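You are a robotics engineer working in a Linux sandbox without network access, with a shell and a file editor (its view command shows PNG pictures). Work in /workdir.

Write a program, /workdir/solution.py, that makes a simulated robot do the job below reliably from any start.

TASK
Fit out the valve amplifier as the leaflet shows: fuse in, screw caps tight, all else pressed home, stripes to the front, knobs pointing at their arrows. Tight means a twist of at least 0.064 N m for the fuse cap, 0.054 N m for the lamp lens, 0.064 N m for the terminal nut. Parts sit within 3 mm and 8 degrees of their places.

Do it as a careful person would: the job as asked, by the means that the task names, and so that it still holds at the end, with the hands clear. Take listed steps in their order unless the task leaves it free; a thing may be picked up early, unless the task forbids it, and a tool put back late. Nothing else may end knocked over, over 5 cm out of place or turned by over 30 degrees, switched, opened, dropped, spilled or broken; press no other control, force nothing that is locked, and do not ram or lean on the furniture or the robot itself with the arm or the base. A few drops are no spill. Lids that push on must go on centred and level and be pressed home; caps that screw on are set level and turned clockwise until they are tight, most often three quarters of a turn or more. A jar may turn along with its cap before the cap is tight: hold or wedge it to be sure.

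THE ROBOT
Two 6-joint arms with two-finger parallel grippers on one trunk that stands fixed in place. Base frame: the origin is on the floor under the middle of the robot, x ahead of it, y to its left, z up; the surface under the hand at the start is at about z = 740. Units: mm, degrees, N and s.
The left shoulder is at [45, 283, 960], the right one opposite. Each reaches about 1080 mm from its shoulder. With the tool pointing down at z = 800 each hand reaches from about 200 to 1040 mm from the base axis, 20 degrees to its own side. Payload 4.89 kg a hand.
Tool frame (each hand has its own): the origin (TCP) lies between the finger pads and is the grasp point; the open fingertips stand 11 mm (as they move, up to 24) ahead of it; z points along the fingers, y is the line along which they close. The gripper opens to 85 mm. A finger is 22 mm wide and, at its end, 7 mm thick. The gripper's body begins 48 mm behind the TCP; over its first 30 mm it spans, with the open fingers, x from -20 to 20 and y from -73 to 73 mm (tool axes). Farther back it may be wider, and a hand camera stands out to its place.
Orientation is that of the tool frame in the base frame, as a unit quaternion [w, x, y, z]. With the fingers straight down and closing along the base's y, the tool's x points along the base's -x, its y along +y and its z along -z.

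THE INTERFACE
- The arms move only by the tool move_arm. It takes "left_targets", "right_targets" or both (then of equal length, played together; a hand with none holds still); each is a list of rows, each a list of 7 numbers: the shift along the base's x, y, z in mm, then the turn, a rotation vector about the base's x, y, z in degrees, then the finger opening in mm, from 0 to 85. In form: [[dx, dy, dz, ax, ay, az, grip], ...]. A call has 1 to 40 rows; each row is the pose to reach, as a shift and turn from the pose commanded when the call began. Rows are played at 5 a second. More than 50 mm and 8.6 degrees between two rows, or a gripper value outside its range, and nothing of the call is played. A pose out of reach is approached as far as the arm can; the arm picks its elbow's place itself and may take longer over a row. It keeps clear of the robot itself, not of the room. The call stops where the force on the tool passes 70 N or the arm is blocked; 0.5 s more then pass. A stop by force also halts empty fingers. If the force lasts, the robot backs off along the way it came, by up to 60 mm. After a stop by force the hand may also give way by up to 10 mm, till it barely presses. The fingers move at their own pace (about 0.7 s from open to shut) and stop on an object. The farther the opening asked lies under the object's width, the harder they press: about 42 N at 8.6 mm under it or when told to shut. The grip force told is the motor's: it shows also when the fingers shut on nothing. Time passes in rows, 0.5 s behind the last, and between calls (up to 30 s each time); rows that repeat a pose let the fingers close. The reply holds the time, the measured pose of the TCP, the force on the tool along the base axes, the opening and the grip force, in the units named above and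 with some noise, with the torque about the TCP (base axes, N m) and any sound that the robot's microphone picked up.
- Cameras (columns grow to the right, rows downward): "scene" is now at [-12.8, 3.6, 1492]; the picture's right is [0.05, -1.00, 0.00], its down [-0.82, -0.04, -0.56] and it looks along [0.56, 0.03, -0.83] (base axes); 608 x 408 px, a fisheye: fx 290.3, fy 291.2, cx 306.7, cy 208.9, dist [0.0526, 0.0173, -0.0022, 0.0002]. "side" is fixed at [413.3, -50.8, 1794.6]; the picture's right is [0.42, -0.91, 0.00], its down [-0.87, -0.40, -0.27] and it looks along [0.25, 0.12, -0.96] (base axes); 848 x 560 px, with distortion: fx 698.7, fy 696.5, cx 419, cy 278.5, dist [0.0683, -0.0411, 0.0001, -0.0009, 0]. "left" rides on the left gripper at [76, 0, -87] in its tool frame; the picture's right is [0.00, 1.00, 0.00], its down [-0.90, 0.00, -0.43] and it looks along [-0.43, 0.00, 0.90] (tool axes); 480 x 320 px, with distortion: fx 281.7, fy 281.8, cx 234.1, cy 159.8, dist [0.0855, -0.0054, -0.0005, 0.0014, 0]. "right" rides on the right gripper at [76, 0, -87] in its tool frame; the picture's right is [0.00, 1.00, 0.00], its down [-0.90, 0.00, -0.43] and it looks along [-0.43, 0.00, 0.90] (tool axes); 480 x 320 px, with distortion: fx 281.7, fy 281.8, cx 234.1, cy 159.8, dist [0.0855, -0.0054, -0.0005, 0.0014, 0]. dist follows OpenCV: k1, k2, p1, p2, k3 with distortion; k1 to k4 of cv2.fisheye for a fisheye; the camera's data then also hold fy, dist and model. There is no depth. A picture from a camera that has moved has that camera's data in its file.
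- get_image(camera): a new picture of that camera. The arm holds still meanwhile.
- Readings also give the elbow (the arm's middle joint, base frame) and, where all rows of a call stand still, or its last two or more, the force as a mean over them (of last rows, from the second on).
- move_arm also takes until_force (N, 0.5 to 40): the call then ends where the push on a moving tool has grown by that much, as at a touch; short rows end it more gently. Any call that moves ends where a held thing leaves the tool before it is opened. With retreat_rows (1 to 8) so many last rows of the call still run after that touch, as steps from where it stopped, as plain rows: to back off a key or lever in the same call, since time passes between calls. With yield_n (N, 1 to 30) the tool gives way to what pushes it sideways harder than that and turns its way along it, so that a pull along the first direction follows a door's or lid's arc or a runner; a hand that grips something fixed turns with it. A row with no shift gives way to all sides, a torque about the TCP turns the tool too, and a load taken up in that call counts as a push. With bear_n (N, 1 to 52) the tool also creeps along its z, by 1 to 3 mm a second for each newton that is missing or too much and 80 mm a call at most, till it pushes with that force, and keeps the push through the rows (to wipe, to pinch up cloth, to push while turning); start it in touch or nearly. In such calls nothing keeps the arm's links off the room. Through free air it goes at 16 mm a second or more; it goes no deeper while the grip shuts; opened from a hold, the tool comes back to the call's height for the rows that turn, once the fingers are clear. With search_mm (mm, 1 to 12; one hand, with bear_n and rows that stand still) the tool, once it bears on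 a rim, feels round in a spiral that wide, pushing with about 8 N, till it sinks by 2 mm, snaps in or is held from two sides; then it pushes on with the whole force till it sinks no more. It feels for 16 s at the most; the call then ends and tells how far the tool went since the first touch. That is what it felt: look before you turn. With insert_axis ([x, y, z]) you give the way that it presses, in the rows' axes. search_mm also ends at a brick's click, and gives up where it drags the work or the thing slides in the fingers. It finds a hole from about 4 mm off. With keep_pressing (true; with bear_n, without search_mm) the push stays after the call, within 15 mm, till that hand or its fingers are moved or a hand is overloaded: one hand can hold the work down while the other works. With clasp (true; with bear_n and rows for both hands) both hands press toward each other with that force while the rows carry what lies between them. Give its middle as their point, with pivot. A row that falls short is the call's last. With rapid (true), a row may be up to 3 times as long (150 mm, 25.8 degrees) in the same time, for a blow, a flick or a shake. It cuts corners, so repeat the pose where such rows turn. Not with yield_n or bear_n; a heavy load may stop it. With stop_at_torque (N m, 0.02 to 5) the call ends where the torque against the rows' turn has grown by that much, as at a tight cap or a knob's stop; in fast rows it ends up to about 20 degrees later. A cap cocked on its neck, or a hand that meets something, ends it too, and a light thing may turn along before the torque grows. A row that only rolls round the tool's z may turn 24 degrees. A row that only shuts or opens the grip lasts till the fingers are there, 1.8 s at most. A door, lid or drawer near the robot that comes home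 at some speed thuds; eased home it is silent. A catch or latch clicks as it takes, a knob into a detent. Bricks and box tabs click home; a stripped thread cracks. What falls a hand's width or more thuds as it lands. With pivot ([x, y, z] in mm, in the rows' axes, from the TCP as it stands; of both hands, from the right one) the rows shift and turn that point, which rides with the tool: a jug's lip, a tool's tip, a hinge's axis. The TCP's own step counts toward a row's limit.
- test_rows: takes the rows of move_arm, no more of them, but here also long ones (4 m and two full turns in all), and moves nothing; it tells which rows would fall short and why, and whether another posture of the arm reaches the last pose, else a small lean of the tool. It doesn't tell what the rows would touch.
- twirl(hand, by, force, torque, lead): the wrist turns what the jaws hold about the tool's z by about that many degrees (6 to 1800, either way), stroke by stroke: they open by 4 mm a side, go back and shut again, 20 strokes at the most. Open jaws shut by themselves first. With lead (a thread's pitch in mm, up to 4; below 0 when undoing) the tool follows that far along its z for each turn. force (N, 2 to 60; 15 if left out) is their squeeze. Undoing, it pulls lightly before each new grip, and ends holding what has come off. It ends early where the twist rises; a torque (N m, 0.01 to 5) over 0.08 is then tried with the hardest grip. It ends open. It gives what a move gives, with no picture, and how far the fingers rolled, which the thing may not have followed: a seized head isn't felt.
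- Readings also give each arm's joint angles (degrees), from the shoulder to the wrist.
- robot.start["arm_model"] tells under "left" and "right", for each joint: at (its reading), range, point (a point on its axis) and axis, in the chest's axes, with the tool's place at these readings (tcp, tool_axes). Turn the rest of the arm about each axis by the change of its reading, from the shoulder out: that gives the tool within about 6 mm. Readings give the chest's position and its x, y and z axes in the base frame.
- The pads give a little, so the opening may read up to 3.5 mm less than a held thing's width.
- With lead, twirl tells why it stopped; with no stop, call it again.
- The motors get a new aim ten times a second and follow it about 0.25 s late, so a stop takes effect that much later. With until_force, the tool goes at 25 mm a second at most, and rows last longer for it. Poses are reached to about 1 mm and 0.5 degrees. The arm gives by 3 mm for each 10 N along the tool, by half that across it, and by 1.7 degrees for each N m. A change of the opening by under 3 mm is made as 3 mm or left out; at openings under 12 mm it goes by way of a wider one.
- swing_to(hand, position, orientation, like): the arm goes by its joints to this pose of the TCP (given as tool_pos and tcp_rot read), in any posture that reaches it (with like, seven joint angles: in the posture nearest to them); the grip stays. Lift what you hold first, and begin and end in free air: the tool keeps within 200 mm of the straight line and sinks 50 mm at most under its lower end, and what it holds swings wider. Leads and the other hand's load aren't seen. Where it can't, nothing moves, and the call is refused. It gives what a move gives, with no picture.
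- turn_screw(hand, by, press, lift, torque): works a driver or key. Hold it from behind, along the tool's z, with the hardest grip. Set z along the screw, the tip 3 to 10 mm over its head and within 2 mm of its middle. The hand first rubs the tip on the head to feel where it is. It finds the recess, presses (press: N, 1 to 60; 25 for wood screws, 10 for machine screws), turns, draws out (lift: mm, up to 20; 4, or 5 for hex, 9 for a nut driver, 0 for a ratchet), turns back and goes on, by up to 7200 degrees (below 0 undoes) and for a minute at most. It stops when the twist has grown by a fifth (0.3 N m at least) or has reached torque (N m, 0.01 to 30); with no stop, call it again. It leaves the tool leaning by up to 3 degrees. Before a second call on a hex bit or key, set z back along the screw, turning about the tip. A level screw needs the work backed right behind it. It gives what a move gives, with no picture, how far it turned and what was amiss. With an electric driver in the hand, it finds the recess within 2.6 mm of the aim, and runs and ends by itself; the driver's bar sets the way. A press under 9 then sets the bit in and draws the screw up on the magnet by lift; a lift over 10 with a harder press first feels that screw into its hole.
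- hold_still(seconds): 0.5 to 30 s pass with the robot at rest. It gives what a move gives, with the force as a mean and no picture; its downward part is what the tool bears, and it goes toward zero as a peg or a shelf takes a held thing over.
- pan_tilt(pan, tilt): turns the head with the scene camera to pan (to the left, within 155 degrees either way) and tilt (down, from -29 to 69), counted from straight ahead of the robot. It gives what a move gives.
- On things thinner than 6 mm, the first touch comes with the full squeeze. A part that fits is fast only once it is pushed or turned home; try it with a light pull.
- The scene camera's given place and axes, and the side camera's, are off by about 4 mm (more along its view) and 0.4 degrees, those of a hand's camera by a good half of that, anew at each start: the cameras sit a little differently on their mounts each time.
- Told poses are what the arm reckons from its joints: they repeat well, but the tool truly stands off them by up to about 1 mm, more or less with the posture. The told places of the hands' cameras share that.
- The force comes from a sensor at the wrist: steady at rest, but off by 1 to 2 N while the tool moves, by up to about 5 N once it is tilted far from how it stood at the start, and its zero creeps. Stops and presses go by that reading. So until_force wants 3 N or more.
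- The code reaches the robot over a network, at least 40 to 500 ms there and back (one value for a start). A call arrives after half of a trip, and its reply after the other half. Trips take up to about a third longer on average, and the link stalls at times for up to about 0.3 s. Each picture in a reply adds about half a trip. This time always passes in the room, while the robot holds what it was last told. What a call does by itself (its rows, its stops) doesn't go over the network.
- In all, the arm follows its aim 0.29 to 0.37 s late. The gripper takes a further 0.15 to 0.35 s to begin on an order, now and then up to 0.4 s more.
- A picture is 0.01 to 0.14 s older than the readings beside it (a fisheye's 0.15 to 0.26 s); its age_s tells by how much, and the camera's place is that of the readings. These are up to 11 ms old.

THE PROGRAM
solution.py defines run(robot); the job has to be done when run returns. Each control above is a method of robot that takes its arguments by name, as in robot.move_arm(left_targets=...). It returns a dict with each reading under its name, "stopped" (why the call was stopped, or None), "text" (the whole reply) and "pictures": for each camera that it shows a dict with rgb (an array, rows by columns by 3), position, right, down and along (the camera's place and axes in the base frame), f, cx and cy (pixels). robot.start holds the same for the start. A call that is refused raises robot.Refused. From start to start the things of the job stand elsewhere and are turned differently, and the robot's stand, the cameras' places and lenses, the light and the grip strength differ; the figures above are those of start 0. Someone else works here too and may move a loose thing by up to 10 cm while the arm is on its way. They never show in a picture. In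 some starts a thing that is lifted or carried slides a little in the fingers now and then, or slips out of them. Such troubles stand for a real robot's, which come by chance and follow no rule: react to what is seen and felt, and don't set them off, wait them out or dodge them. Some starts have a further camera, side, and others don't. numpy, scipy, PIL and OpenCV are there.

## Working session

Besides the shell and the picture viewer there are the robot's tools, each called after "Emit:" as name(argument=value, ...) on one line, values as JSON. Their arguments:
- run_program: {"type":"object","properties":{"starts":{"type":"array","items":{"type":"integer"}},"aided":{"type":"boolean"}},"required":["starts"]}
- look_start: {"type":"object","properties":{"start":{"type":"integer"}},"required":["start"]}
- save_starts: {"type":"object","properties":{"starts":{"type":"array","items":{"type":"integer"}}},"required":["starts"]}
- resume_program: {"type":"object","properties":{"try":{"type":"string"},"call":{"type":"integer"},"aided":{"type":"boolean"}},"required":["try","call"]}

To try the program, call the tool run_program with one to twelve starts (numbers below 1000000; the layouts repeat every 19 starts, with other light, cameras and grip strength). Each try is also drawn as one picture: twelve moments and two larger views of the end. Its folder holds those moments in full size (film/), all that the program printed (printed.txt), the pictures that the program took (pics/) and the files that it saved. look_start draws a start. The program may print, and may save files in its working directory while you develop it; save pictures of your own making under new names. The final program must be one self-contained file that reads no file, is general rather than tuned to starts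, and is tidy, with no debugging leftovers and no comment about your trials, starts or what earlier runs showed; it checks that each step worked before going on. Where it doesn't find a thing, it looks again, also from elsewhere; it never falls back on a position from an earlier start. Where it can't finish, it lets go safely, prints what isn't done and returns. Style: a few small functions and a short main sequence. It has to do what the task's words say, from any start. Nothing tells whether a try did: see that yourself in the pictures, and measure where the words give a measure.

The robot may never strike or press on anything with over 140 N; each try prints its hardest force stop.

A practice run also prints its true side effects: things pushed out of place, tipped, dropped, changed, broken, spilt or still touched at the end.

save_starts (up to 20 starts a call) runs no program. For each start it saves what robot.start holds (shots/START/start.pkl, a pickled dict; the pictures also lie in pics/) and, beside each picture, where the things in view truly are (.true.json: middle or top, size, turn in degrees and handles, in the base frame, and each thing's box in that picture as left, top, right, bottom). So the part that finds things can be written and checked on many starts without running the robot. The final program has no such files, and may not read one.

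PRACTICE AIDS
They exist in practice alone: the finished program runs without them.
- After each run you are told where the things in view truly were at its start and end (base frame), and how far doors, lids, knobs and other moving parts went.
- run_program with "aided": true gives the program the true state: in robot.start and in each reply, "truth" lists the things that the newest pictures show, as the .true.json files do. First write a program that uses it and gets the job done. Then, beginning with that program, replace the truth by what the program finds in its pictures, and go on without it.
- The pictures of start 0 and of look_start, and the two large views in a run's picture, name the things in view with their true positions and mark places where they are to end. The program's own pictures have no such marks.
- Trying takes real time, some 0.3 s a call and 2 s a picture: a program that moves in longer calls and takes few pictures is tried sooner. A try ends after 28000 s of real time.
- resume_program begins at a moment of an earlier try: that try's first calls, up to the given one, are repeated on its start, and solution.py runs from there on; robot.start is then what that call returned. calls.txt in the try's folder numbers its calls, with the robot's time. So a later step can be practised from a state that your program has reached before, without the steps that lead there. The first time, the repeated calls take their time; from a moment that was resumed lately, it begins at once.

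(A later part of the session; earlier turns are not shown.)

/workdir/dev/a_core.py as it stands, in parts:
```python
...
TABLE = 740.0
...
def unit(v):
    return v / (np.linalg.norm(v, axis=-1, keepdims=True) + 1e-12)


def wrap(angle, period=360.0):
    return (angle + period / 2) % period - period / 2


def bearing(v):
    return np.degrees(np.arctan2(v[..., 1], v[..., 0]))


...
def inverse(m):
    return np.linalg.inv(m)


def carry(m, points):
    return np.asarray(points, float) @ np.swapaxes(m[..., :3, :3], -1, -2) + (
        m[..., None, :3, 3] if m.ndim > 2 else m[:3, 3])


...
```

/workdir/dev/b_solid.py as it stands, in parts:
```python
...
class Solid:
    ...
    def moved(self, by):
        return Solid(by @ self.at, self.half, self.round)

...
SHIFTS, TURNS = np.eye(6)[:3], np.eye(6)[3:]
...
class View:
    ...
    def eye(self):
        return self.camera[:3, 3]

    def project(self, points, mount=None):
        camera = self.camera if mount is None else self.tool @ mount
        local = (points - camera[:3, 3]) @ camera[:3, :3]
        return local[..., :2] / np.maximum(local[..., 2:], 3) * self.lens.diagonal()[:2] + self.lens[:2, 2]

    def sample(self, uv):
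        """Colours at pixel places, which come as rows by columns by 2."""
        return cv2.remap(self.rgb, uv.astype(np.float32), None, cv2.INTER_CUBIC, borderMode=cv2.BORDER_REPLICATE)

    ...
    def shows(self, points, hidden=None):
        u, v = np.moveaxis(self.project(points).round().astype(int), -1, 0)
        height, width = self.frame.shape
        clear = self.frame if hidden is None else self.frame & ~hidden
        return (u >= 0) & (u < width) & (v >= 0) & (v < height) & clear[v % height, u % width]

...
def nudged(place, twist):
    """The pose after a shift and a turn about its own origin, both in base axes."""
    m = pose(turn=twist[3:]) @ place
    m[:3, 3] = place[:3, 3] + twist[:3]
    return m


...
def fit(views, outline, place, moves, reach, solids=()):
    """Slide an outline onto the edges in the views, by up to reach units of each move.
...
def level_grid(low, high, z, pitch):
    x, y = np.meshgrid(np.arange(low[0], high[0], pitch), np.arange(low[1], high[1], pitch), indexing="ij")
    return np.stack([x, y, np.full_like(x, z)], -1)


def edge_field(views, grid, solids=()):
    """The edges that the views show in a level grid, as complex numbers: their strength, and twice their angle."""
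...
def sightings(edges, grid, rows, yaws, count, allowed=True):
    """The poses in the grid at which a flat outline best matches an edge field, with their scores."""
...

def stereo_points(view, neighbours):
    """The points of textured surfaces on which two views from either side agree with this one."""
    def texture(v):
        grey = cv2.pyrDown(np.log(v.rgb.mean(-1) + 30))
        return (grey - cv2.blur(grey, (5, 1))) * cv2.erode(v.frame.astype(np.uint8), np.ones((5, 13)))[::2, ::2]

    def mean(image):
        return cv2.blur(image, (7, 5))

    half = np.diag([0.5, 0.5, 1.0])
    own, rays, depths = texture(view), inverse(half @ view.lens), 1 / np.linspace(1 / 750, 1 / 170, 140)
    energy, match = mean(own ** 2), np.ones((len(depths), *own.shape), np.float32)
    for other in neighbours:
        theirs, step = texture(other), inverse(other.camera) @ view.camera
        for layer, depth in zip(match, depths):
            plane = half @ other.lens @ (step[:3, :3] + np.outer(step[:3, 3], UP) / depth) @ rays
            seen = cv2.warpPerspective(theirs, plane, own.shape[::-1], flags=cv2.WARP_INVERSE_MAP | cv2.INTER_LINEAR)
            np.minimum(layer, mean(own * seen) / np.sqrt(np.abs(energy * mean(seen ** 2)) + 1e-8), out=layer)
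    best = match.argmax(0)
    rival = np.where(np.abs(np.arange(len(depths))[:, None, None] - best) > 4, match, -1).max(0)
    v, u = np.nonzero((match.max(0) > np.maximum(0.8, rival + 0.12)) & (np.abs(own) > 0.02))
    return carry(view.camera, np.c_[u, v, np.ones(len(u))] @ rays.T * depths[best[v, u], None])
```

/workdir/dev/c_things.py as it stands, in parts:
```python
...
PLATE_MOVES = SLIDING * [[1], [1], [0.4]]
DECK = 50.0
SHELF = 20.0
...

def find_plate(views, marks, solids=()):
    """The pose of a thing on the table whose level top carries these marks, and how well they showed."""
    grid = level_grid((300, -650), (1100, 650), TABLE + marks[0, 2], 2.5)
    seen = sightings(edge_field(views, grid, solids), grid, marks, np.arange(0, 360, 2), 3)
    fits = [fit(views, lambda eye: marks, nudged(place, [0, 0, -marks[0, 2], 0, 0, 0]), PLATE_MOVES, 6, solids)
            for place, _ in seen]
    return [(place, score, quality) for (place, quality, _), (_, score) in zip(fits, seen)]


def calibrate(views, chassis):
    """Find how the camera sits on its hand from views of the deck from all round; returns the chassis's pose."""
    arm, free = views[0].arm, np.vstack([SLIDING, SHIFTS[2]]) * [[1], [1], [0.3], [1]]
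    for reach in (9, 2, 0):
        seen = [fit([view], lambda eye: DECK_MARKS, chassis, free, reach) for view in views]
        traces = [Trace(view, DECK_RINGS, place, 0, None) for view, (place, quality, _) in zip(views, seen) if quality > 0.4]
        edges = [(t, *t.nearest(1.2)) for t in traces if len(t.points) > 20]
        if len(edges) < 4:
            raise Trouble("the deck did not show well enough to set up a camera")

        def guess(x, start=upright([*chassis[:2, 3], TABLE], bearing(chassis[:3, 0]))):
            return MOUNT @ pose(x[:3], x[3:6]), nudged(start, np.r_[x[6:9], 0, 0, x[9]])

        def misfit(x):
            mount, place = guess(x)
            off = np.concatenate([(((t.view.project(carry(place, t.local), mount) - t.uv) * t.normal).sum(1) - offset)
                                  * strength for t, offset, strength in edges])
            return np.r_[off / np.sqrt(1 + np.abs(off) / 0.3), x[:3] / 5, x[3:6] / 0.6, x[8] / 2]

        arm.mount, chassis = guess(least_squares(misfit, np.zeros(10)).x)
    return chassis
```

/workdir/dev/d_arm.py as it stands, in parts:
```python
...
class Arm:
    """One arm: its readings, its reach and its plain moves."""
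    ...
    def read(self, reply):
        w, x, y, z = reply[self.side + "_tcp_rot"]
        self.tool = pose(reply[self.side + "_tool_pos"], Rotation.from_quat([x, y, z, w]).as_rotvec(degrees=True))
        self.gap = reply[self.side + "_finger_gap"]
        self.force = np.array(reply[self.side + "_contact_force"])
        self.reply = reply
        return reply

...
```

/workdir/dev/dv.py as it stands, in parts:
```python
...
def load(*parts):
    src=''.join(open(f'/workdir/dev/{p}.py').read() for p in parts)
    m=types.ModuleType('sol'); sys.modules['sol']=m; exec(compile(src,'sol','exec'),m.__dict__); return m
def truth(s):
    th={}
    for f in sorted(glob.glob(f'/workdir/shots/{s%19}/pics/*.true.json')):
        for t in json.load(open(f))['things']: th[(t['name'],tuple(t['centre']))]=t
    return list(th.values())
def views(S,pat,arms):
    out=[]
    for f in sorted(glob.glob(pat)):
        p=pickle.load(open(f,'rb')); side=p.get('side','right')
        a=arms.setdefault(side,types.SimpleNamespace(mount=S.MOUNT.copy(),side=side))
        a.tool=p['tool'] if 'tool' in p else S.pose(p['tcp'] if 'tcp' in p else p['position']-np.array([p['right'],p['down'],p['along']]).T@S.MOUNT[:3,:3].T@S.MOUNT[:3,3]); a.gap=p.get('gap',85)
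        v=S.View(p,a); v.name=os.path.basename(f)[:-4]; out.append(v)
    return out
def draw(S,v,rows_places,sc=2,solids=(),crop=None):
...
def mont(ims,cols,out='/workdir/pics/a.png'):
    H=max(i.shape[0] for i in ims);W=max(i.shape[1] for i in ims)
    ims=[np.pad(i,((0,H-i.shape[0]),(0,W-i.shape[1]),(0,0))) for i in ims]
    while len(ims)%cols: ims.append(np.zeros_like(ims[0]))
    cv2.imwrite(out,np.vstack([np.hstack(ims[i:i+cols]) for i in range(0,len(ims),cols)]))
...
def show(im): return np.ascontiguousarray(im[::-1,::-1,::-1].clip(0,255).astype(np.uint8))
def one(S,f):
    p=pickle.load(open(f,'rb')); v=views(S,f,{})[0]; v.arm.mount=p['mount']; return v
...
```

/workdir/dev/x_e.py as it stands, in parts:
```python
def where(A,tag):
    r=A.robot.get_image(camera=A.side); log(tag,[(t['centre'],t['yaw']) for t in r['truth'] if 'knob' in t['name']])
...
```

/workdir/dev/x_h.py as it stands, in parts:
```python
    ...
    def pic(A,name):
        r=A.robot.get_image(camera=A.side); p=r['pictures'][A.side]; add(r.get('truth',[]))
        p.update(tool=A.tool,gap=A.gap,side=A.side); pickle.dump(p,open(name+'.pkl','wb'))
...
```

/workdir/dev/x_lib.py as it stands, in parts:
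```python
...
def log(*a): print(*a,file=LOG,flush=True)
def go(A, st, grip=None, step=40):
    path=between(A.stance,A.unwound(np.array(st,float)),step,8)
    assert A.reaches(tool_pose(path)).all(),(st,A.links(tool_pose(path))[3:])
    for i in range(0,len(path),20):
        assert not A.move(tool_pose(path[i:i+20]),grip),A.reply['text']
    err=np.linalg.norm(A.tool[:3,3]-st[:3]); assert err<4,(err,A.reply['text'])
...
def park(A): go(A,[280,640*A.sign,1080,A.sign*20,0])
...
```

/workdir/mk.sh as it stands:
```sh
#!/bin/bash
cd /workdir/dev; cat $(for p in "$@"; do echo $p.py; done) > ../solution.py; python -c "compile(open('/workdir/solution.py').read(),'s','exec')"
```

```bash
cd /workdir/dev && python - <<'E'
import re
s=open('c_things.py').read()
old=s[s.index('def find_plate'):s.index('def calibrate')]
new='''def find_plate(views, marks, solids=()):
    """The pose of a thing on the table whose level top carries these marks, or None."""
    grid = level_grid(*BENCH, TABLE + marks[0, 2], 2.5)
    for place, score in sightings(edge_field(views, grid, solids), grid, marks, np.arange(0, 360, 2), 1):
        place, quality, _ = fit(views, lambda eye: marks, nudged(place, -marks[0, 2] * SHIFTS[2]), PLATE_MOVES, 6, solids)
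        return place, score, quality


'''
s=s.replace(old,new).replace("DECK = 50.0","BENCH = (300, -650), (1100, 650)\nDECK = 50.0")
open('c_things.py','w').write(s)
E
cat >> dv.py <<'E'
STARTS=[19,21,22,23,24,25,26,27,28,29,32,33,34,35,37]
def rundir(s): return glob.glob(f'/workdir/runs/01[67]_start{s}')[0]
def survey(S,s,cal=True):
    arms={}; vs=views(S,rundir(s)+'/s_*.pkl',arms)
    if not cal: return vs,None,arms
    c=pickle.load(open('/workdir/dev/cal2.pkl','rb'))
    for k,a in arms.items(): a.mount=c[s,k][0]
    return vs,c[s,'left'][1],arms
def mosaic(S,vs,z=740,pitch=1.,low=(330,-560),high=(1080,560)):
    g=S.level_grid(low,high,z,pitch); acc=0;W=1e-30
    for v in vs:
        c=v.sample(v.project(g)); w=v.shows(g)*S.unit(v.eye-g)[...,2]**30
        acc=acc+c*w[...,None]; W=W+w
    return acc/W[...,None],g
E
cat > t12.py <<'E'
from dv import *
import time
S=load('a_core','b_solid','c_things'); out={}
for s in STARTS:
    vs,_,arms=survey(S,s,False); t0=time.time()
    ch,sc,q=S.find_plate(vs,S.DECK_MARKS); t1=time.time()-t0
    T=[t for t in truth(s) if t['name'].startswith('ampl')][0]
    o=[]
    for side in ('left','right'):
        cv=views(S,rundir(s)+f'/c_{side}*.pkl',arms); c=S.calibrate(cv,ch); out[s,side]=(arms[side].mount,c)
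        o.append(np.r_[c[:2,3]-T['centre'][:2],c[2,3]-740,S.wrap(S.bearing(c[:3,0])-T['yaw'])])
    rk,sc2,q2=S.find_plate(vs,S.RACK_MARKS,[x.moved(c) for x in S.CHASSIS])
    F=[t for t in truth(s) if t['name'].startswith('rect')][0]
    print(s,f'{sc:.2f} {q:.2f} {t1:.1f}s',*o,f'rack {sc2:.2f} {q2:.2f}',S.carry(rk,[35,-34,0])[:2]-F['centre'][:2],round(S.bearing(rk[:3,0]),1),F['yaw']-90)
pickle.dump(out,open('cal2.pkl','wb'))
E
time python t12.py
```

```text
19 0.69 0.39 3.0s [-0.02  0.03 -0.9  -0.3 ] [-0.02 -0.02  0.2   0.04] rack 0.83 0.61 [-0.39 -0.11] -0.1 0.0
21 0.71 0.31 2.4s [ 0.5   0.61 -0.21 -0.08] [0.07 0.44 0.51 0.06] rack 0.81 0.58 [0.02 0.91] -0.0 0.0
22 0.76 0.46 2.2s [-1.06  0.47 -0.28  0.06] [-0.38 -0.05  0.32  0.24] rack 0.79 0.65 [-0.93 -0.44] 0.9 1.0
23 0.72 0.44 2.1s [-0.02 -0.06 -0.71  0.06] [ 0.48  0.05 -0.03 -0.16] rack 0.78 0.62 [-0.06  0.23] -2.5 -3.0
24 0.75 0.40 2.4s [0.26 0.44 1.1  0.24] [ 0.17 -0.46 -0.23  0.09] rack 0.80 0.57 [0.59 1.11] 0.1 0.0
25 0.72 0.39 2.4s [ 0.25  0.48 -0.03  0.01] [0.08 0.49 0.22 0.04] rack 0.81 0.77 [0.26 0.4 ] 0.5 0.0
26 0.69 0.45 2.5s [-0.24 -0.11 -0.08  0.06] [-0.26  0.33  0.35  0.02] rack 0.82 0.74 [0.19 0.16] -2.3 -2.0
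27 0.71 0.38 2.5s [-0.64  0.11 -0.18 -0.27] [ 0.25 -0.4   0.1  -0.24] rack 0.83 0.66 [-0.64 -0.4 ] 0.1 0.0
28 0.73 0.55 2.9s [ 0.47  0.09  0.58 -0.05] [-0.12  0.65  0.92 -0.33] rack 0.77 0.55 [0.79 0.88] -0.7 -1.0
29 0.76 0.50 2.7s [-0.66 -0.49 -0.26 -0.06] [-0.33  0.92  0.89  0.21] rack 0.82 0.58 [-0.66 -0.38] -0.1 0.0
32 0.68 0.35 2.3s [-1.06 -0.75  0.04 -0.03] [ 0.07 -0.08 -0.    0.04] rack 0.81 0.76 [-0.46 -0.61] 0.6 1.0
33 0.75 0.66 2.4s [ 0.52 -1.04  0.58  0.27] [ 0.27  0.16 -0.3   0.24] rack 0.80 0.69 [ 0.9  -1.33] 0.0 0.0
34 0.65 0.33 2.5s [ 0.51  0.4   0.69 -0.52] [ 0.05 -0.19  0.27 -0.12] rack 0.83 0.51 [0.05 0.69] 0.1 0.0
35 0.76 0.51 2.5s [-0.32  0.38  0.2  -0.36] [-0.07  0.38  0.15 -0.46] rack 0.84 0.76 [-0.36  0.53] 0.0 0.0
37 0.73 0.42 2.4s [-0.09  0.11  0.15 -0.08] [ 0.22  0.3   0.73 -0.18] rack 0.74 0.65 [-0.3  -0.14] -0.0 0.0
real	1m33.131s
user	1m45.436s
sys	0m7.813s
```

```bash
cd /workdir/dev && cat > t13.py <<'E'
from dv import *
import time
S=load('a_core','b_solid','c_things'); ims=[]
for s in map(int,sys.argv[1:]):
    vs,ch,arms=survey(S,s,False); t0=time.time(); P=[]
    for x in (430,660):
        row=sorted([v for v in vs if abs(v.tool[0,3]-x)<5],key=lambda v:v.eye[1])
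        for a,b,c in zip(row,row[1:],row[2:]): P.append(S.stereo_points(b,[a,c]))
    P=np.vstack(P); print(s,len(P),time.time()-t0)
    m,g=mosaic(S,vs,pitch=2,low=(330,-700),high=(1130,700)); im=show(m); im2=im//3
    P=P[np.argsort(P[:,2])]
    col=cv2.applyColorMap(((P[:,2]-720)/220*255).clip(0,255).astype(np.uint8)[:,None],cv2.COLORMAP_JET)[:,0]
    r=(399-(P[:,0]-330)/2).round().astype(int); c=(699-(P[:,1]+700)/2).round().astype(int); ok=(r>=0)&(r<400)&(c>=0)&(c<700)
    im2[r[ok],c[ok]]=col[ok]; ims+=[im,im2]
mont(ims,2)
E
python t13.py 19 25
```

```text
19 6511 1.8080878257751465
25 7903 1.814863920211792
```

View /workdir/pics/a.png

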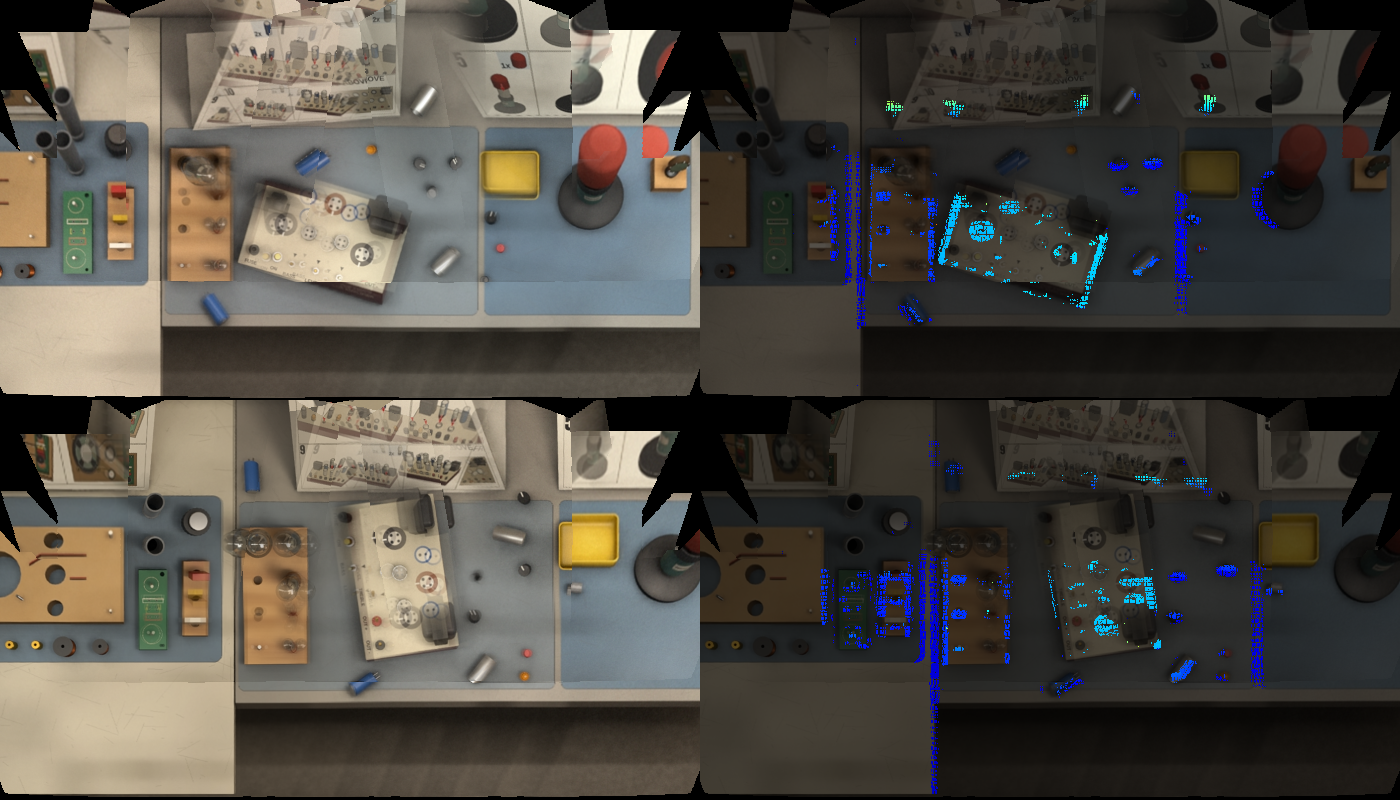

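```bash
cd /workdir/dev && cat > t14.py <<'E'
from dv import *
S=load('a_core','b_solid','c_things')
vs,ch,arms=survey(S,int(sys.argv[1]))
mont([draw(S,v,[],1) for v in vs if v.name in sys.argv[2:]],3)
E
python t14.py 19 s_left04 s_left06 s_left07 s_right05 s_right06 s_right07 s_left08 s_left10 s_right10
```

```text
(no output)
```

View /workdir/pics/a.png

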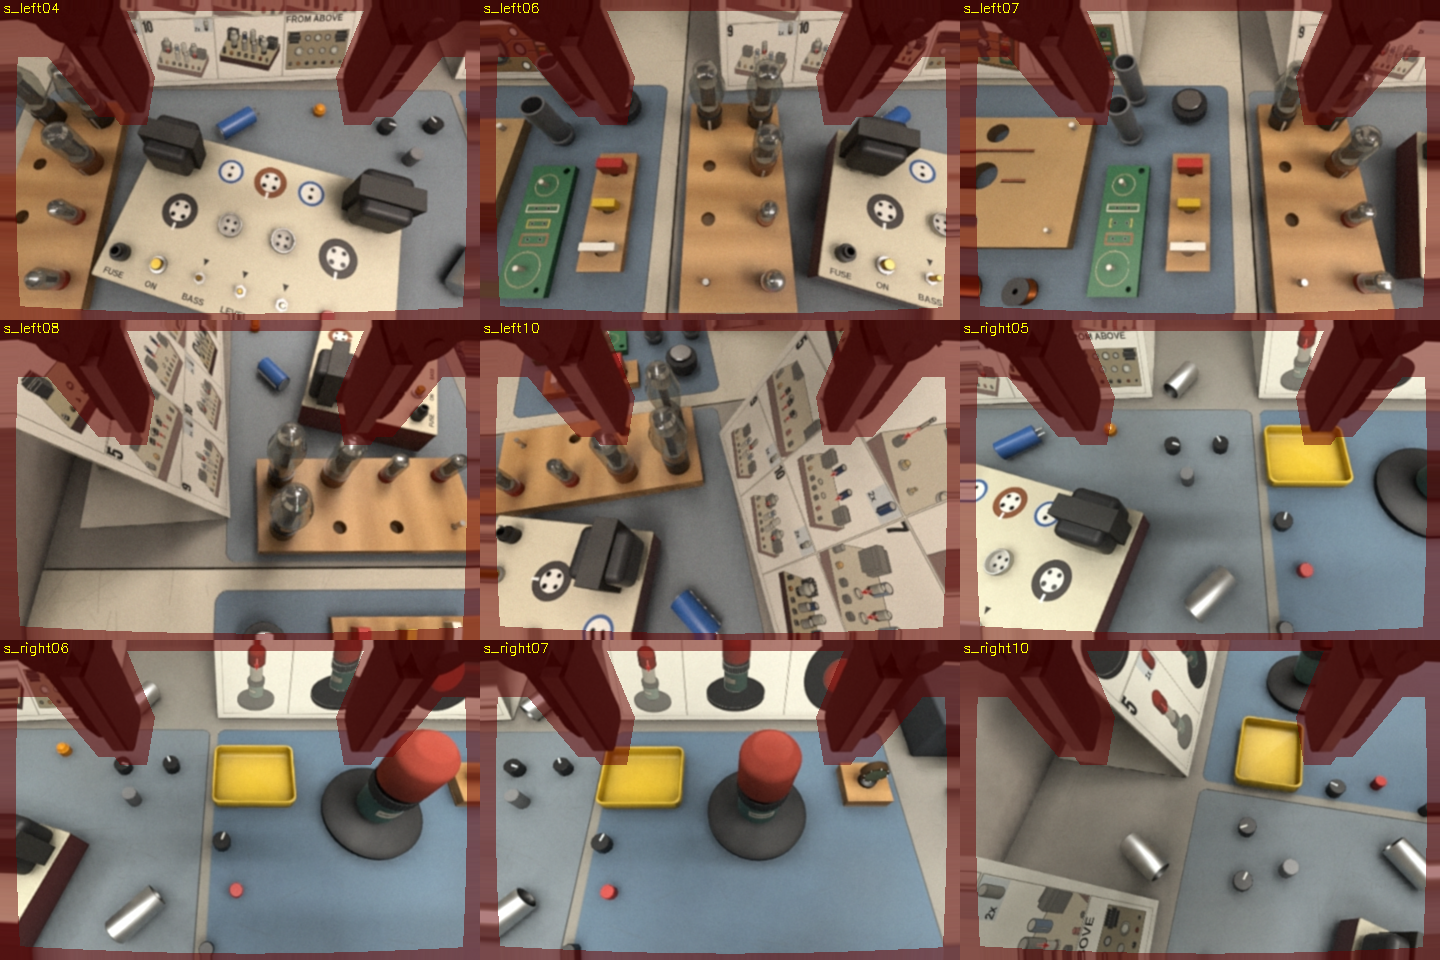

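```bash
cd /workdir && cat > dev/x_i.py <<'E'


def run(robot):
    L,R=Arm(robot,'left'),Arm(robot,'right')
    park(L);park(R)
    for A in (L,R):
        s=A.sign
        for i,y in enumerate(range(650,0,-100)):
            go(A,[610,y*s,1110,0,25]); pic(A,f'o_{A.side}{i:02d}')
        park(A)
E
./mk.sh a_core b_solid c_things d_arm x_lib x_i
```

```text
(no output)
```

Emit:
run_program(starts=[19,21,25,35], aided=true)

```text
start 19: the program ran to its end; ended at 38 s after 32 calls; force stops 0; side effects: none; picture: runs/018_start19/film.png
truly, at the start (base frame, mm): amplifier chassis middle [644.0, 51.0, 793.0], turned -106.0 degrees; cartridge fuse middle [595.0, 334.0, 760.0], turned 90.0 degrees; output valve middle [805.0, 266.0, 807.0], turned 90.0 degrees; output valve middle [805.0, 334.0, 807.0], turned 90.0 degrees; rectifier valve middle [735.0, 266.0, 796.0], turned 90.0 degrees; driver valve middle [595.0, 266.0, 780.0], turned 90.0 degrees; driver valve middle [665.0, 266.0, 780.0], turned 90.0 degrees; filter capacitor middle [807.0, 73.0, 754.0], turned 50.0 degrees; filter capacitor middle [506.0, 273.0, 754.0], turned 125.0 degrees; screening can middle [923.0, -148.0, 755.0], turned 147.0 degrees; screening can middle [606.0, -193.0, 755.0], turned -46.0 degrees; pointer knob middle [803.0, -140.0, 748.0], turned 160.0 degrees; pointer knob middle [691.0, -284.0, 748.0], turned -111.0 degrees; pointer knob middle [804.0, -208.0, 748.0], turned -62.0 degrees; fuse cap middle [751.0, -163.0, 753.0], turned -111.0 degrees; lamp lens middle [831.0, -46.0, 749.0], turned 180.0 degrees
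truly, at the end (base frame, mm): amplifier chassis middle [644.0, 51.0, 793.0], turned -106.0 degrees; cartridge fuse middle [595.0, 334.0, 760.0], turned 90.0 degrees; output valve middle [805.0, 266.0, 807.0], turned 90.0 degrees; output valve middle [805.0, 334.0, 807.0], turned 90.0 degrees; rectifier valve middle [735.0, 266.0, 796.0], turned 90.0 degrees; driver valve middle [595.0, 266.0, 780.0], turned 90.0 degrees; driver valve middle [665.0, 266.0, 780.0], turned 90.0 degrees; filter capacitor middle [807.0, 73.0, 754.0], turned 50.0 degrees; filter capacitor middle [506.0, 273.0, 754.0], turned 125.0 degrees; screening can middle [923.0, -148.0, 755.0], turned 147.0 degrees; screening can middle [606.0, -193.0, 755.0], turned -46.0 degrees; pointer knob middle [803.0, -140.0, 748.0], turned 160.0 degrees; pointer knob middle [691.0, -284.0, 748.0], turned -111.0 degrees; pointer knob middle [804.0, -208.0, 748.0], turned -62.0 degrees; fuse cap middle [751.0, -163.0, 753.0], turned -111.0 degrees; lamp lens middle [831.0, -46.0, 749.0], turned 180.0 degrees

start 21: the program ran to its end; ended at 43 s after 32 calls; force stops 0; side effects: none; picture: runs/018_start21/film.png
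truly, at the start (base frame, mm): amplifier chassis middle [690.0, -105.0, 793.0], turned -90.0 degrees; cartridge fuse middle [545.0, 184.0, 760.0], turned 90.0 degrees; output valve middle [755.0, 116.0, 807.0], turned 90.0 degrees; output valve middle [755.0, 184.0, 807.0], turned 90.0 degrees; rectifier valve middle [685.0, 116.0, 796.0], turned 90.0 degrees; driver valve middle [545.0, 116.0, 780.0], turned 90.0 degrees; driver valve middle [615.0, 116.0, 780.0], turned 90.0 degrees; filter capacitor middle [924.0, 172.0, 754.0], turned 172.0 degrees; filter capacitor middle [517.0, 37.0, 754.0], turned -111.0 degrees; screening can middle [810.0, -188.0, 755.0], turned -127.0 degrees; screening can middle [529.0, -293.0, 755.0], turned -131.0 degrees; pointer knob middle [672.0, -302.0, 748.0], turned 53.0 degrees; pointer knob middle [685.0, -353.0, 748.0], turned -122.0 degrees; pointer knob middle [609.0, -314.0, 748.0], turned -92.0 degrees; fuse cap middle [640.0, -421.0, 753.0], turned -61.0 degrees; lamp lens middle [527.0, -61.0, 749.0], turned -36.0 degrees
truly, at the end (base frame, mm): amplifier chassis middle [690.0, -105.0, 793.0], turned -90.0 degrees; cartridge fuse middle [545.0, 184.0, 760.0], turned 90.0 degrees; output valve middle [755.0, 116.0, 807.0], turned 90.0 degrees; output valve middle [755.0, 184.0, 807.0], turned 90.0 degrees; rectifier valve middle [685.0, 116.0, 796.0], turned 90.0 degrees; driver valve middle [545.0, 116.0, 780.0], turned 90.0 degrees; driver valve middle [615.0, 116.0, 780.0], turned 90.0 degrees; filter capacitor middle [924.0, 172.0, 754.0], turned 172.0 degrees; filter capacitor middle [517.0, 37.0, 754.0], turned -111.0 degrees; screening can middle [810.0, -188.0, 755.0], turned -127.0 degrees; screening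 can middle [529.0, -293.0, 755.0], turned -131.0 degrees; pointer knob middle [672.0, -302.0, 748.0], turned 53.0 degrees; pointer knob middle [685.0, -353.0, 748.0], turned -122.0 degrees; pointer knob middle [609.0, -314.0, 748.0], turned -92.0 degrees; fuse cap middle [640.0, -421.0, 753.0], turned -61.0 degrees; lamp lens middle [527.0, -61.0, 749.0], turned -36.0 degrees

start 25: the program ran to its end; ended at 42 s after 32 calls; force stops 0; side effects: none; picture: runs/018_start25/film.png
truly, at the start (base frame, mm): amplifier chassis middle [765.0, -103.0, 793.0], turned -172.0 degrees; cartridge fuse middle [631.0, 180.0, 760.0], turned 90.0 degrees; output valve middle [842.0, 114.0, 807.0], turned 90.0 degrees; output valve middle [841.0, 182.0, 807.0], turned 90.0 degrees; rectifier valve middle [772.0, 113.0, 796.0], turned 90.0 degrees; driver valve middle [632.0, 112.0, 780.0], turned 90.0 degrees; driver valve middle [702.0, 113.0, 780.0], turned 90.0 degrees; filter capacitor middle [974.0, 192.0, 754.0], turned 94.0 degrees; filter capacitor middle [562.0, -31.0, 754.0], turned 36.0 degrees; screening can middle [588.0, -263.0, 755.0], turned -39.0 degrees; screening can middle [854.0, -328.0, 755.0], turned 77.0 degrees; pointer knob middle [692.0, -247.0, 748.0], turned -61.0 degrees; pointer knob middle [927.0, -352.0, 748.0], turned -67.0 degrees; pointer knob middle [788.0, -354.0, 748.0], turned -60.0 degrees; fuse cap middle [747.0, -448.0, 749.0], turned 84.0 degrees; lamp lens middle [576.0, -348.0, 749.0], turned 44.0 degrees
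truly, at the end (base frame, mm): amplifier chassis middle [765.0, -103.0, 793.0], turned -172.0 degrees; cartridge fuse middle [631.0, 180.0, 760.0], turned 90.0 degrees; output valve middle [842.0, 114.0, 807.0], turned 90.0 degrees; output valve middle [841.0, 182.0, 807.0], turned 90.0 degrees; rectifier valve middle [772.0, 113.0, 796.0], turned 90.0 degrees; driver valve middle [632.0, 112.0, 780.0], turned 90.0 degrees; driver valve middle [702.0, 113.0, 780.0], turned 90.0 degrees; filter capacitor middle [974.0, 192.0, 754.0], turned 94.0 degrees; filter capacitor middle [562.0, -31.0, 754.0], turned 36.0 degrees; screening can middle [588.0, -263.0, 755.0], turned -39.0 degrees; screening can middle [854.0, -328.0, 755.0], turned 77.0 degrees; pointer knob middle [692.0, -247.0, 748.0], turned -61.0 degrees; pointer knob middle [927.0, -352.0, 748.0], turned -67.0 degrees; pointer knob middle [788.0, -354.0, 748.0], turned -60.0 degrees; fuse cap middle [747.0, -448.0, 749.0], turned 84.0 degrees; lamp lens middle [576.0, -348.0, 749.0], turned 44.0 degrees

start 35: the program ran to its end; ended at 37 s after 32 calls; force stops 0; side effects: none; picture: runs/018_start35/film.png
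truly, at the start (base frame, mm): amplifier chassis middle [777.0, 58.0, 793.0], turned 96.0 degrees; cartridge fuse middle [595.0, 334.0, 760.0], turned 90.0 degrees; output valve middle [805.0, 266.0, 807.0], turned 90.0 degrees; output valve middle [805.0, 334.0, 807.0], turned 90.0 degrees; rectifier valve middle [735.0, 266.0, 796.0], turned 90.0 degrees; driver valve middle [595.0, 266.0, 780.0], turned 90.0 degrees; driver valve middle [665.0, 266.0, 780.0], turned 90.0 degrees; filter capacitor middle [573.0, 4.0, 754.0], turned 27.0 degrees; filter capacitor middle [933.0, 331.0, 754.0], turned -141.0 degrees; screening can middle [591.0, -238.0, 755.0], turned -54.0 degrees; screening can middle [921.0, -227.0, 755.0], turned -4.0 degrees; pointer knob middle [729.0, -186.0, 748.0], turned -73.0 degrees; pointer knob middle [842.0, -238.0, 748.0], turned -80.0 degrees; pointer knob middle [560.0, -144.0, 748.0], turned -57.0 degrees; fuse cap middle [738.0, -129.0, 753.0], turned -121.0 degrees; lamp lens middle [632.0, 83.0, 749.0], turned 122.0 degrees
truly, at the end (base frame, mm): amplifier chassis middle [777.0, 58.0, 793.0], turned 96.0 degrees; cartridge fuse middle [595.0, 334.0, 760.0], turned 90.0 degrees; output valve middle [805.0, 266.0, 807.0], turned 90.0 degrees; output valve middle [805.0, 334.0, 807.0], turned 90.0 degrees; rectifier valve middle [735.0, 266.0, 796.0], turned 90.0 degrees; driver valve middle [595.0, 266.0, 780.0], turned 90.0 degrees; driver valve middle [665.0, 266.0, 780.0], turned 90.0 degrees; filter capacitor middle [573.0, 4.0, 754.0], turned 27.0 degrees; filter capacitor middle [933.0, 331.0, 754.0], turned -141.0 degrees; screening can middle [591.0, -238.0, 755.0], turned -54.0 degrees; screening can middle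 [921.0, -227.0, 755.0], turned -4.0 degrees; pointer knob middle [729.0, -186.0, 748.0], turned -73.0 degrees; pointer knob middle [842.0, -238.0, 748.0], turned -80.0 degrees; pointer knob middle [560.0, -144.0, 748.0], turned -57.0 degrees; fuse cap middle [738.0, -129.0, 753.0], turned -121.0 degrees; lamp lens middle [632.0, 83.0, 749.0], turned 122.0 degrees
```

```bash
cd /workdir/dev && cat > t13.py <<'E'
from dv import *
import time
S=load('a_core','b_solid','c_things'); ims=[]
from numpy.linalg import inv as inverse
UP=S.UP; carry=S.carry
def stereo_points(view, neighbours,TH=.7,GAP=.08,CON=.015):
    def texture(v):
        colour = cv2.pyrDown(np.log(v.rgb + 30))
        return (colour - cv2.blur(colour, (5, 1))) * cv2.erode(v.frame.astype(np.uint8), np.ones((3, 11)))[::2, ::2,None]
    def mean(image):
        return cv2.blur(cv2.transform(image,np.ones((1,3))), (5, 5))
    half = np.diag([0.5, 0.5, 1.0])
    own, rays, depths = texture(view), inverse(half @ view.lens), 1 / np.linspace(1 / 800, 1 / 160, 110)
    energy, match = mean(own ** 2), np.ones((len(depths), *own.shape[:2]), np.float32)
    for other in neighbours:
        theirs, step = texture(other), inverse(other.camera) @ view.camera
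        for layer, depth in zip(match, depths):
            plane = half @ other.lens @ (step[:3, :3] + np.outer(step[:3, 3], UP) / depth) @ rays
            seen = cv2.warpPerspective(theirs, plane, own.shape[1::-1], flags=cv2.WARP_INVERSE_MAP | cv2.INTER_LINEAR)
            np.minimum(layer, 2*mean(own * seen) / (energy + mean(seen ** 2) + 1e-4), out=layer)
    best = match.argmax(0)
    rival = np.where(np.abs(np.arange(len(depths))[:, None, None] - best) > 4, match, -1).max(0)
    v, u = np.nonzero((match.max(0) > np.maximum(TH, rival + GAP)) & (np.abs(own).max(-1) > CON))
    return carry(view.camera, np.c_[u, v, np.ones(len(u))] @ rays.T * depths[best[v, u], None])
for s in map(int,sys.argv[1:]):
    vs,ch,arms=survey(S,s,False); t0=time.time(); P=[]
    ov=views(S,f'/workdir/runs/018_start{s}/o_*.pkl',arms)
    for x in (430,660,610):
        row=sorted([v for v in vs+ov if abs(v.tool[0,3]-x)<5],key=lambda v:v.eye[1])
        for a,b,c in zip(row,row[1:],row[2:]): P.append(stereo_points(b,[a,c]))
    P=np.vstack(P); print(s,len(P),time.time()-t0)
    n=S.cKDTree(P).query_ball_point(P,12,return_length=True); P=P[n>=8]; print(len(P))
    m,g=mosaic(S,vs,pitch=2,low=(330,-700),high=(1130,700)); im=show(m); im2=im//3
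    P=P[np.argsort(P[:,2])]
    col=cv2.applyColorMap(((P[:,2]-720)/220*255).clip(0,255).astype(np.uint8)[:,None],cv2.COLORMAP_JET)[:,0]
    r=(399-(P[:,0]-330)/2).round().astype(int); c=(699-(P[:,1]+700)/2).round().astype(int); ok=(r>=0)&(r<400)&(c>=0)&(c<700)
    im2[r[ok],c[ok]]=col[ok]; ims+=[im2]
mont(ims,2)
E
python t13.py 19 21 25 35
```

```text
19 63224 3.9840877056121826
62494
21 74659 3.9153542518615723
73984
25 72627 4.180417060852051
71623
35 71367 3.941549777984619
70651
```

View /workdir/pics/a.png

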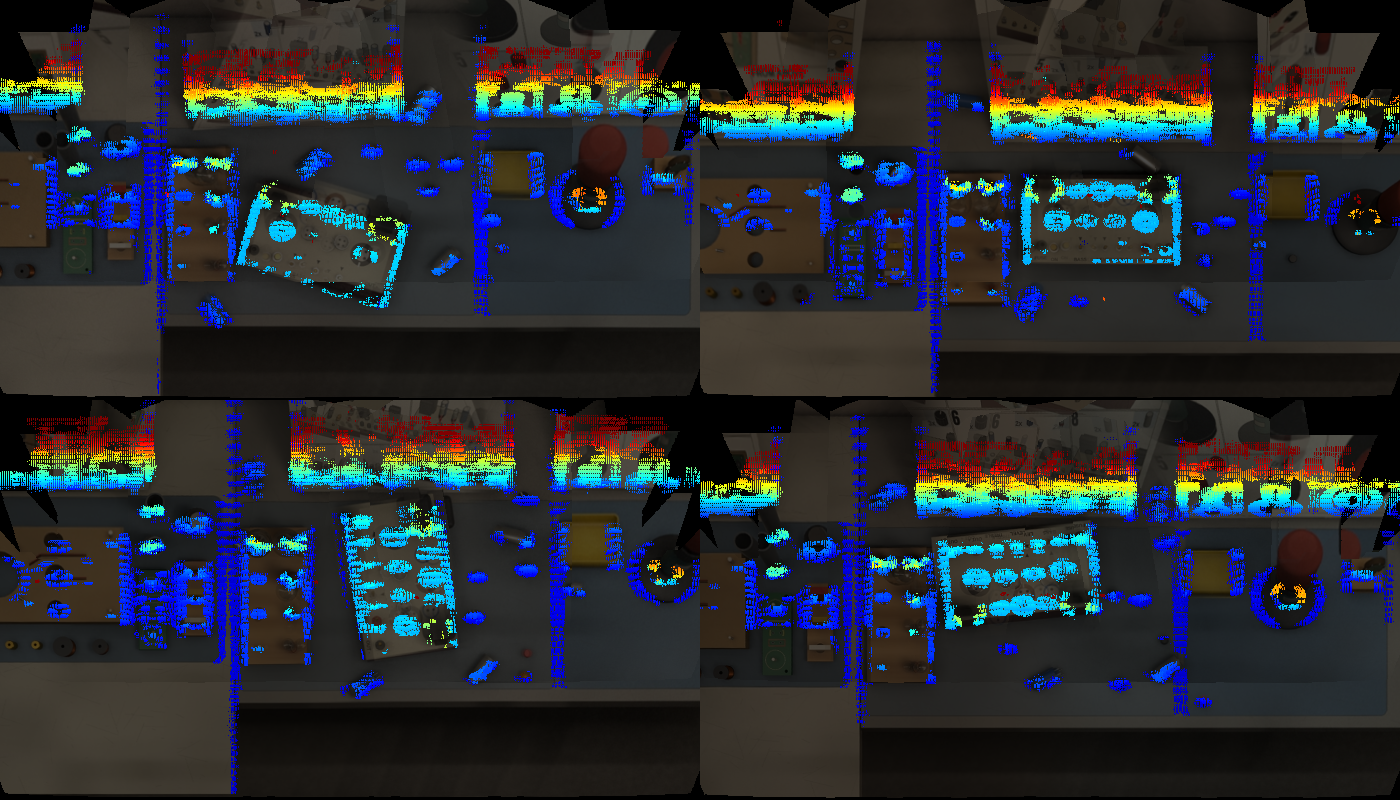

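```bash
cd /workdir/dev && python - <<'E'
s=open('b_solid.py').read()
i=s.index('def stereo_points')
s=s[:i]+'''def stereo_points(view, neighbours):
    """The points of textured surfaces on which two views from either side agree with this one."""
    def texture(v):
        colour = cv2.pyrDown(np.log(v.rgb.clip(0) + 30))
        return (colour - cv2.blur(colour, (5, 1))) * cv2.erode(v.frame.astype(np.uint8), np.ones((3, 11)))[::2, ::2, None]

    def mean(image):
        return cv2.blur(cv2.transform(image, np.ones((1, 3))), (5, 5))

    half = np.diag([0.5, 0.5, 1.0])
    own, rays, depths = texture(view), inverse(half @ view.lens), 1 / np.linspace(1 / 800, 1 / 160, 130)
    energy, match = mean(own ** 2), np.ones((len(depths), *own.shape[:2]), np.float32)
    for other in neighbours:
        theirs, step = texture(other), inverse(other.camera) @ view.camera
        for layer, depth in zip(match, depths):
            plane = half @ other.lens @ (step[:3, :3] + np.outer(step[:3, 3], UP) / depth) @ rays
            seen = cv2.warpPerspective(theirs, plane, own.shape[1::-1], flags=cv2.WARP_INVERSE_MAP | cv2.INTER_LINEAR)
            np.minimum(layer, 2 * mean(own * seen) / (energy + mean(seen ** 2) + 1e-4), out=layer)
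    best = match.argmax(0)
    rival = np.where(np.abs(np.arange(len(depths))[:, None, None] - best) > 5, match, -1).max(0)
    v, u = np.nonzero((match.max(0) > np.maximum(0.7, rival + 0.08)) & (np.abs(own).max(-1) > 0.015))
    return carry(view.camera, np.c_[u, v, np.ones(len(u))] @ rays.T * depths[best[v, u], None])


def scan(rows):
    """The points above the table that rows of views, side by side, show at least twice."""
    clouds = [stereo_points(b, (a, c)) for row in rows for a, b, c in zip(row, row[1:], row[2:])]
    clouds = [cloud[cloud[:, 2] > TABLE + 13] for cloud in clouds]
    points = np.vstack(clouds)
    return points[sum(cKDTree(cloud).query(points, distance_upper_bound=12)[0] < 12 for cloud in clouds) > 1]
'''
open('b_solid.py','w').write(s)
E
cat > t13.py <<'E'
from dv import *
S=load('a_core','b_solid','c_things'); ims=[]
for s in map(int,sys.argv[1:]):
    vs,ch,arms=survey(S,s,False)
    ov=views(S,f'/workdir/runs/018_start{s}/o_*.pkl',arms)
    P=S.scan([sorted([v for v in vs+ov if abs(v.tool[0,3]-x)<5],key=lambda v:v.eye[1]) for x in (430,660,610)]); print(len(P))
    np.save(f'cloud{s}.npy',P)
    m,g=mosaic(S,vs,pitch=2,low=(330,-700),high=(1130,700)); im=show(m); im2=im//3
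    P=P[np.argsort(P[:,2])]
    col=cv2.applyColorMap(((P[:,2]-720)/220*255).clip(0,255).astype(np.uint8)[:,None],cv2.COLORMAP_JET)[:,0]
    r=(399-(P[:,0]-330)/2).round().astype(int); c=(699-(P[:,1]+700)/2).round().astype(int); ok=(r>=0)&(r<400)&(c>=0)&(c<700)
    im2[r[ok],c[ok]]=col[ok]; ims+=[im2]
mont(ims,2)
E
python t13.py 19 21 25 35; ls ../runs/01[0-5]_start0/*.pkl | xargs -n1 basename | tr '\n' ' '; ls ../runs/005_start1
```

```text
44670
54965
48623
51459
fcap_0.pkl fcap_90.pkl fcap_ch.pkl fcap_held.pkl fcap_on.pkl fcap_on2.pkl fcap_over.pkl fuse_-90.pkl fuse_0.pkl fuse_ch.pkl fuse_held.pkl fuse_in.pkl fuse_over.pkl knob-42_-30.pkl knob-42_90.pkl knob-42_ch.pkl knob-42_held.pkl knob-42_in.pkl knob-42_on.pkl knob0_0.pkl knob0_90.pkl knob0_ch.pkl knob0_held.pkl knob0_in.pkl knob0_on.pkl knob42_30.pkl knob42_90.pkl knob42_ch.pkl knob42_held.pkl knob42_in.pkl knob42_on.pkl lens831_0.pkl lens831_90.pkl lens831_ch.pkl lens831_held.pkl lens831_on.pkl nut574_0.pkl nut574_90.pkl nut574_ch.pkl nut574_held.pkl nut574_on.pkl nut637_0.pkl nut637_90.pkl nut637_ch.pkl nut637_held.pkl nut637_on.pkl driver595_-90.pkl driver595_0.pkl driver595_ch.pkl driver595_held.pkl driver595_in.pkl driver595_on.pkl driver665_-90.pkl driver665_0.pkl driver665_ch.pkl driver665_held.pkl driver665_in.pkl driver665_on.pkl output805_-90.pkl output805_0.pkl rectifier735_-90.pkl rectifier735_0.pkl rectifier735_ch.pkl rectifier735_held.pkl rectifier735_in.pkl rectifier735_on.pkl can_134.pkl can_44.pkl can_held.pkl cap_-140.pkl cap_-90.pkl cap_0.pkl cap_90.pkl capacitor_-145.pkl capacitor_-55.pkl capacitor_held.pkl capacitor_stood.pkl capacitor_turned.pkl driver_-90.pkl driver_0.pkl driver_ch.pkl driver_held.pkl driver_in.pkl driver_on.pkl can2_0.pkl can2_90.pkl can_134.pkl can_44.pkl can_ch.pkl can_held.pkl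 can_in.pkl can_on.pkl can_stood.pkl can_turned.pkl cap_-140.pkl cap_-50.pkl cap_130.pkl cap_ch.pkl cap_held.pkl cap_in.pkl cap_on.pkl out_-90.pkl out_0.pkl out_ch.pkl out_held.pkl out_in.pkl out_on.pkl calls.txt
can_obl.pkl
can_obl.png
can_top.pkl
can_top.png
cap_obl.pkl
cap_obl.png
cap_top.pkl
cap_top.png
ch_back.pkl
ch_back.png
ch_front0.pkl
ch_front0.png
ch_front1.pkl
ch_front1.png
ch_front2.pkl
ch_front2.png
ch_obl0.pkl
ch_obl0.png
ch_obl1.pkl
ch_obl1.png
ch_obl2.pkl
ch_obl2.png
ch_top.pkl
ch_top.png
fcap_obl.pkl
fcap_obl.png
fcap_top.pkl
fcap_top.png
film
film.png
knob_obl.pkl
knob_obl.png
knob_top.pkl
knob_top.png
leaf_a.pkl
leaf_a.png
leaf_b.pkl
leaf_b.png
leaf_c.pkl
leaf_c.png
lens_obl.pkl
lens_obl.png
lens_top.pkl
lens_top.png
nutb_obl.pkl
nutb_obl.png
nutb_top.pkl
nutb_top.png
nutr_obl.pkl
nutr_obl.png
nutr_top.pkl
nutr_top.png
pics
printed.txt
rack_obl0.pkl
rack_obl0.png
rack_obl1.pkl
rack_obl1.png
rack_obl2.pkl
rack_obl2.png
rack_obl3.pkl
rack_obl3.png
rack_obl4.pkl
rack_obl4.png
rack_obl5.pkl
rack_obl5.png
rack_top0.pkl
rack_top0.png
rack_top1.pkl
rack_top1.png
solution.py
```

View /workdir/pics/a.png

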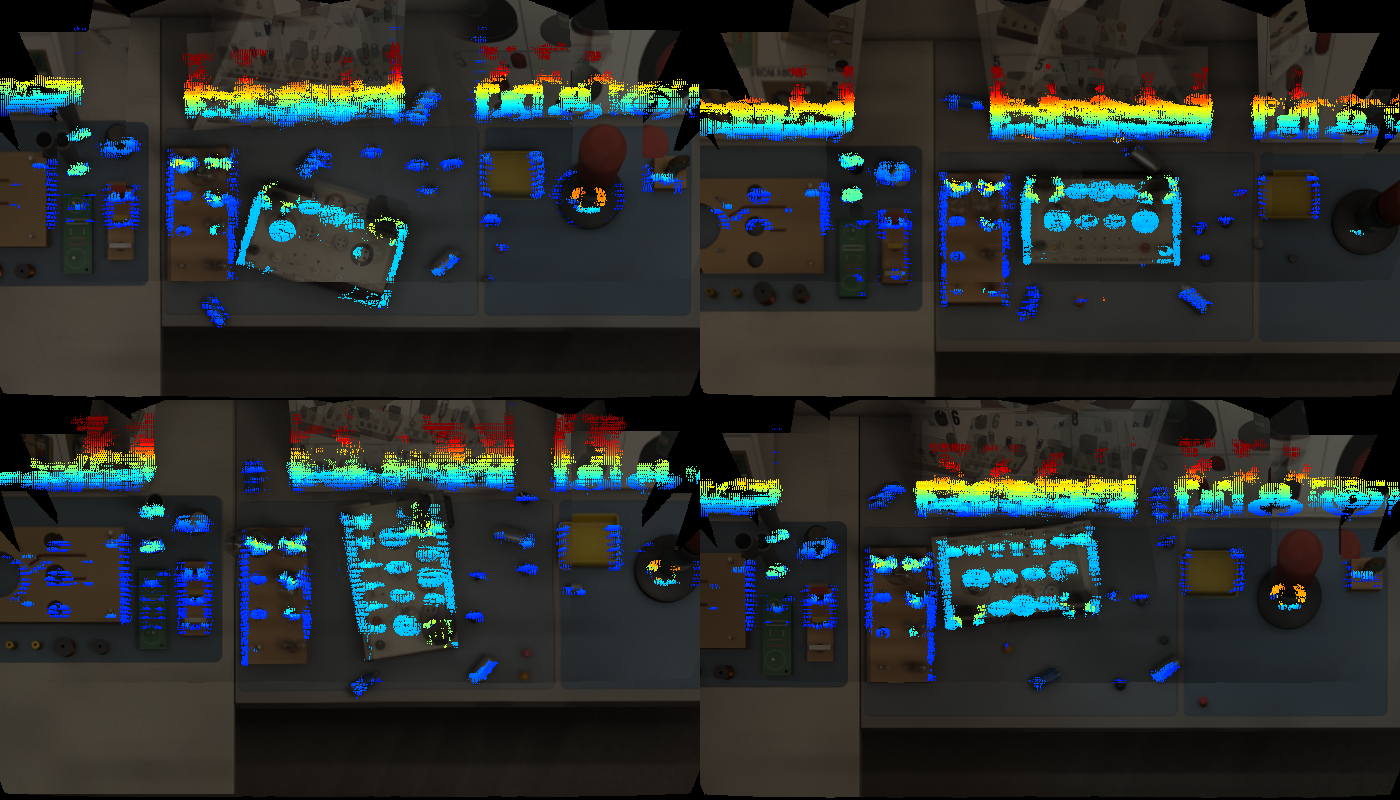

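```bash
cd /workdir/dev && python - <<'E'
s=open('b_solid.py').read()
i=s.index('def scan')
s=s[:i]+'''def scan(rows):
    """The points above the table that show in rows of views taken side by side, without strays."""
    points = np.vstack([stereo_points(b, (a, c)) for row in rows for a, b, c in zip(row, row[1:], row[2:])])
    points = points[points[:, 2] > TABLE + 13]
    return points[cKDTree(points).query(points, [30])[0][:, 0] < 18]
'''
open('b_solid.py','w').write(s)
E
cat > t15.py <<'E'
from dv import *
S=load('a_core','b_solid','c_things'); ims=[]
for n in sys.argv[1:]:
    f=sorted(glob.glob(f'/workdir/runs/01[0-5]_start0/{n}.pkl'))[-1]; v=one(S,f)
    im=np.ascontiguousarray(pickle.load(open(f,'rb'))['rgb'][::-1,::-1,::-1][20:240,140:360]); im=cv2.resize(im,None,fx=1.5,fy=1.5,interpolation=cv2.INTER_CUBIC); cv2.putText(im,n,(3,12),0,.45,(0,255,255)); ims.append(im)
mont(ims,5)
E
python t15.py driver_0 driver_held rectifier735_0 rectifier735_held out_held cap_-140 cap_held capacitor_-145 capacitor_held can_134 can_44 can2_0 can_held knob0_held fuse_held
```

```text
(no output)
```

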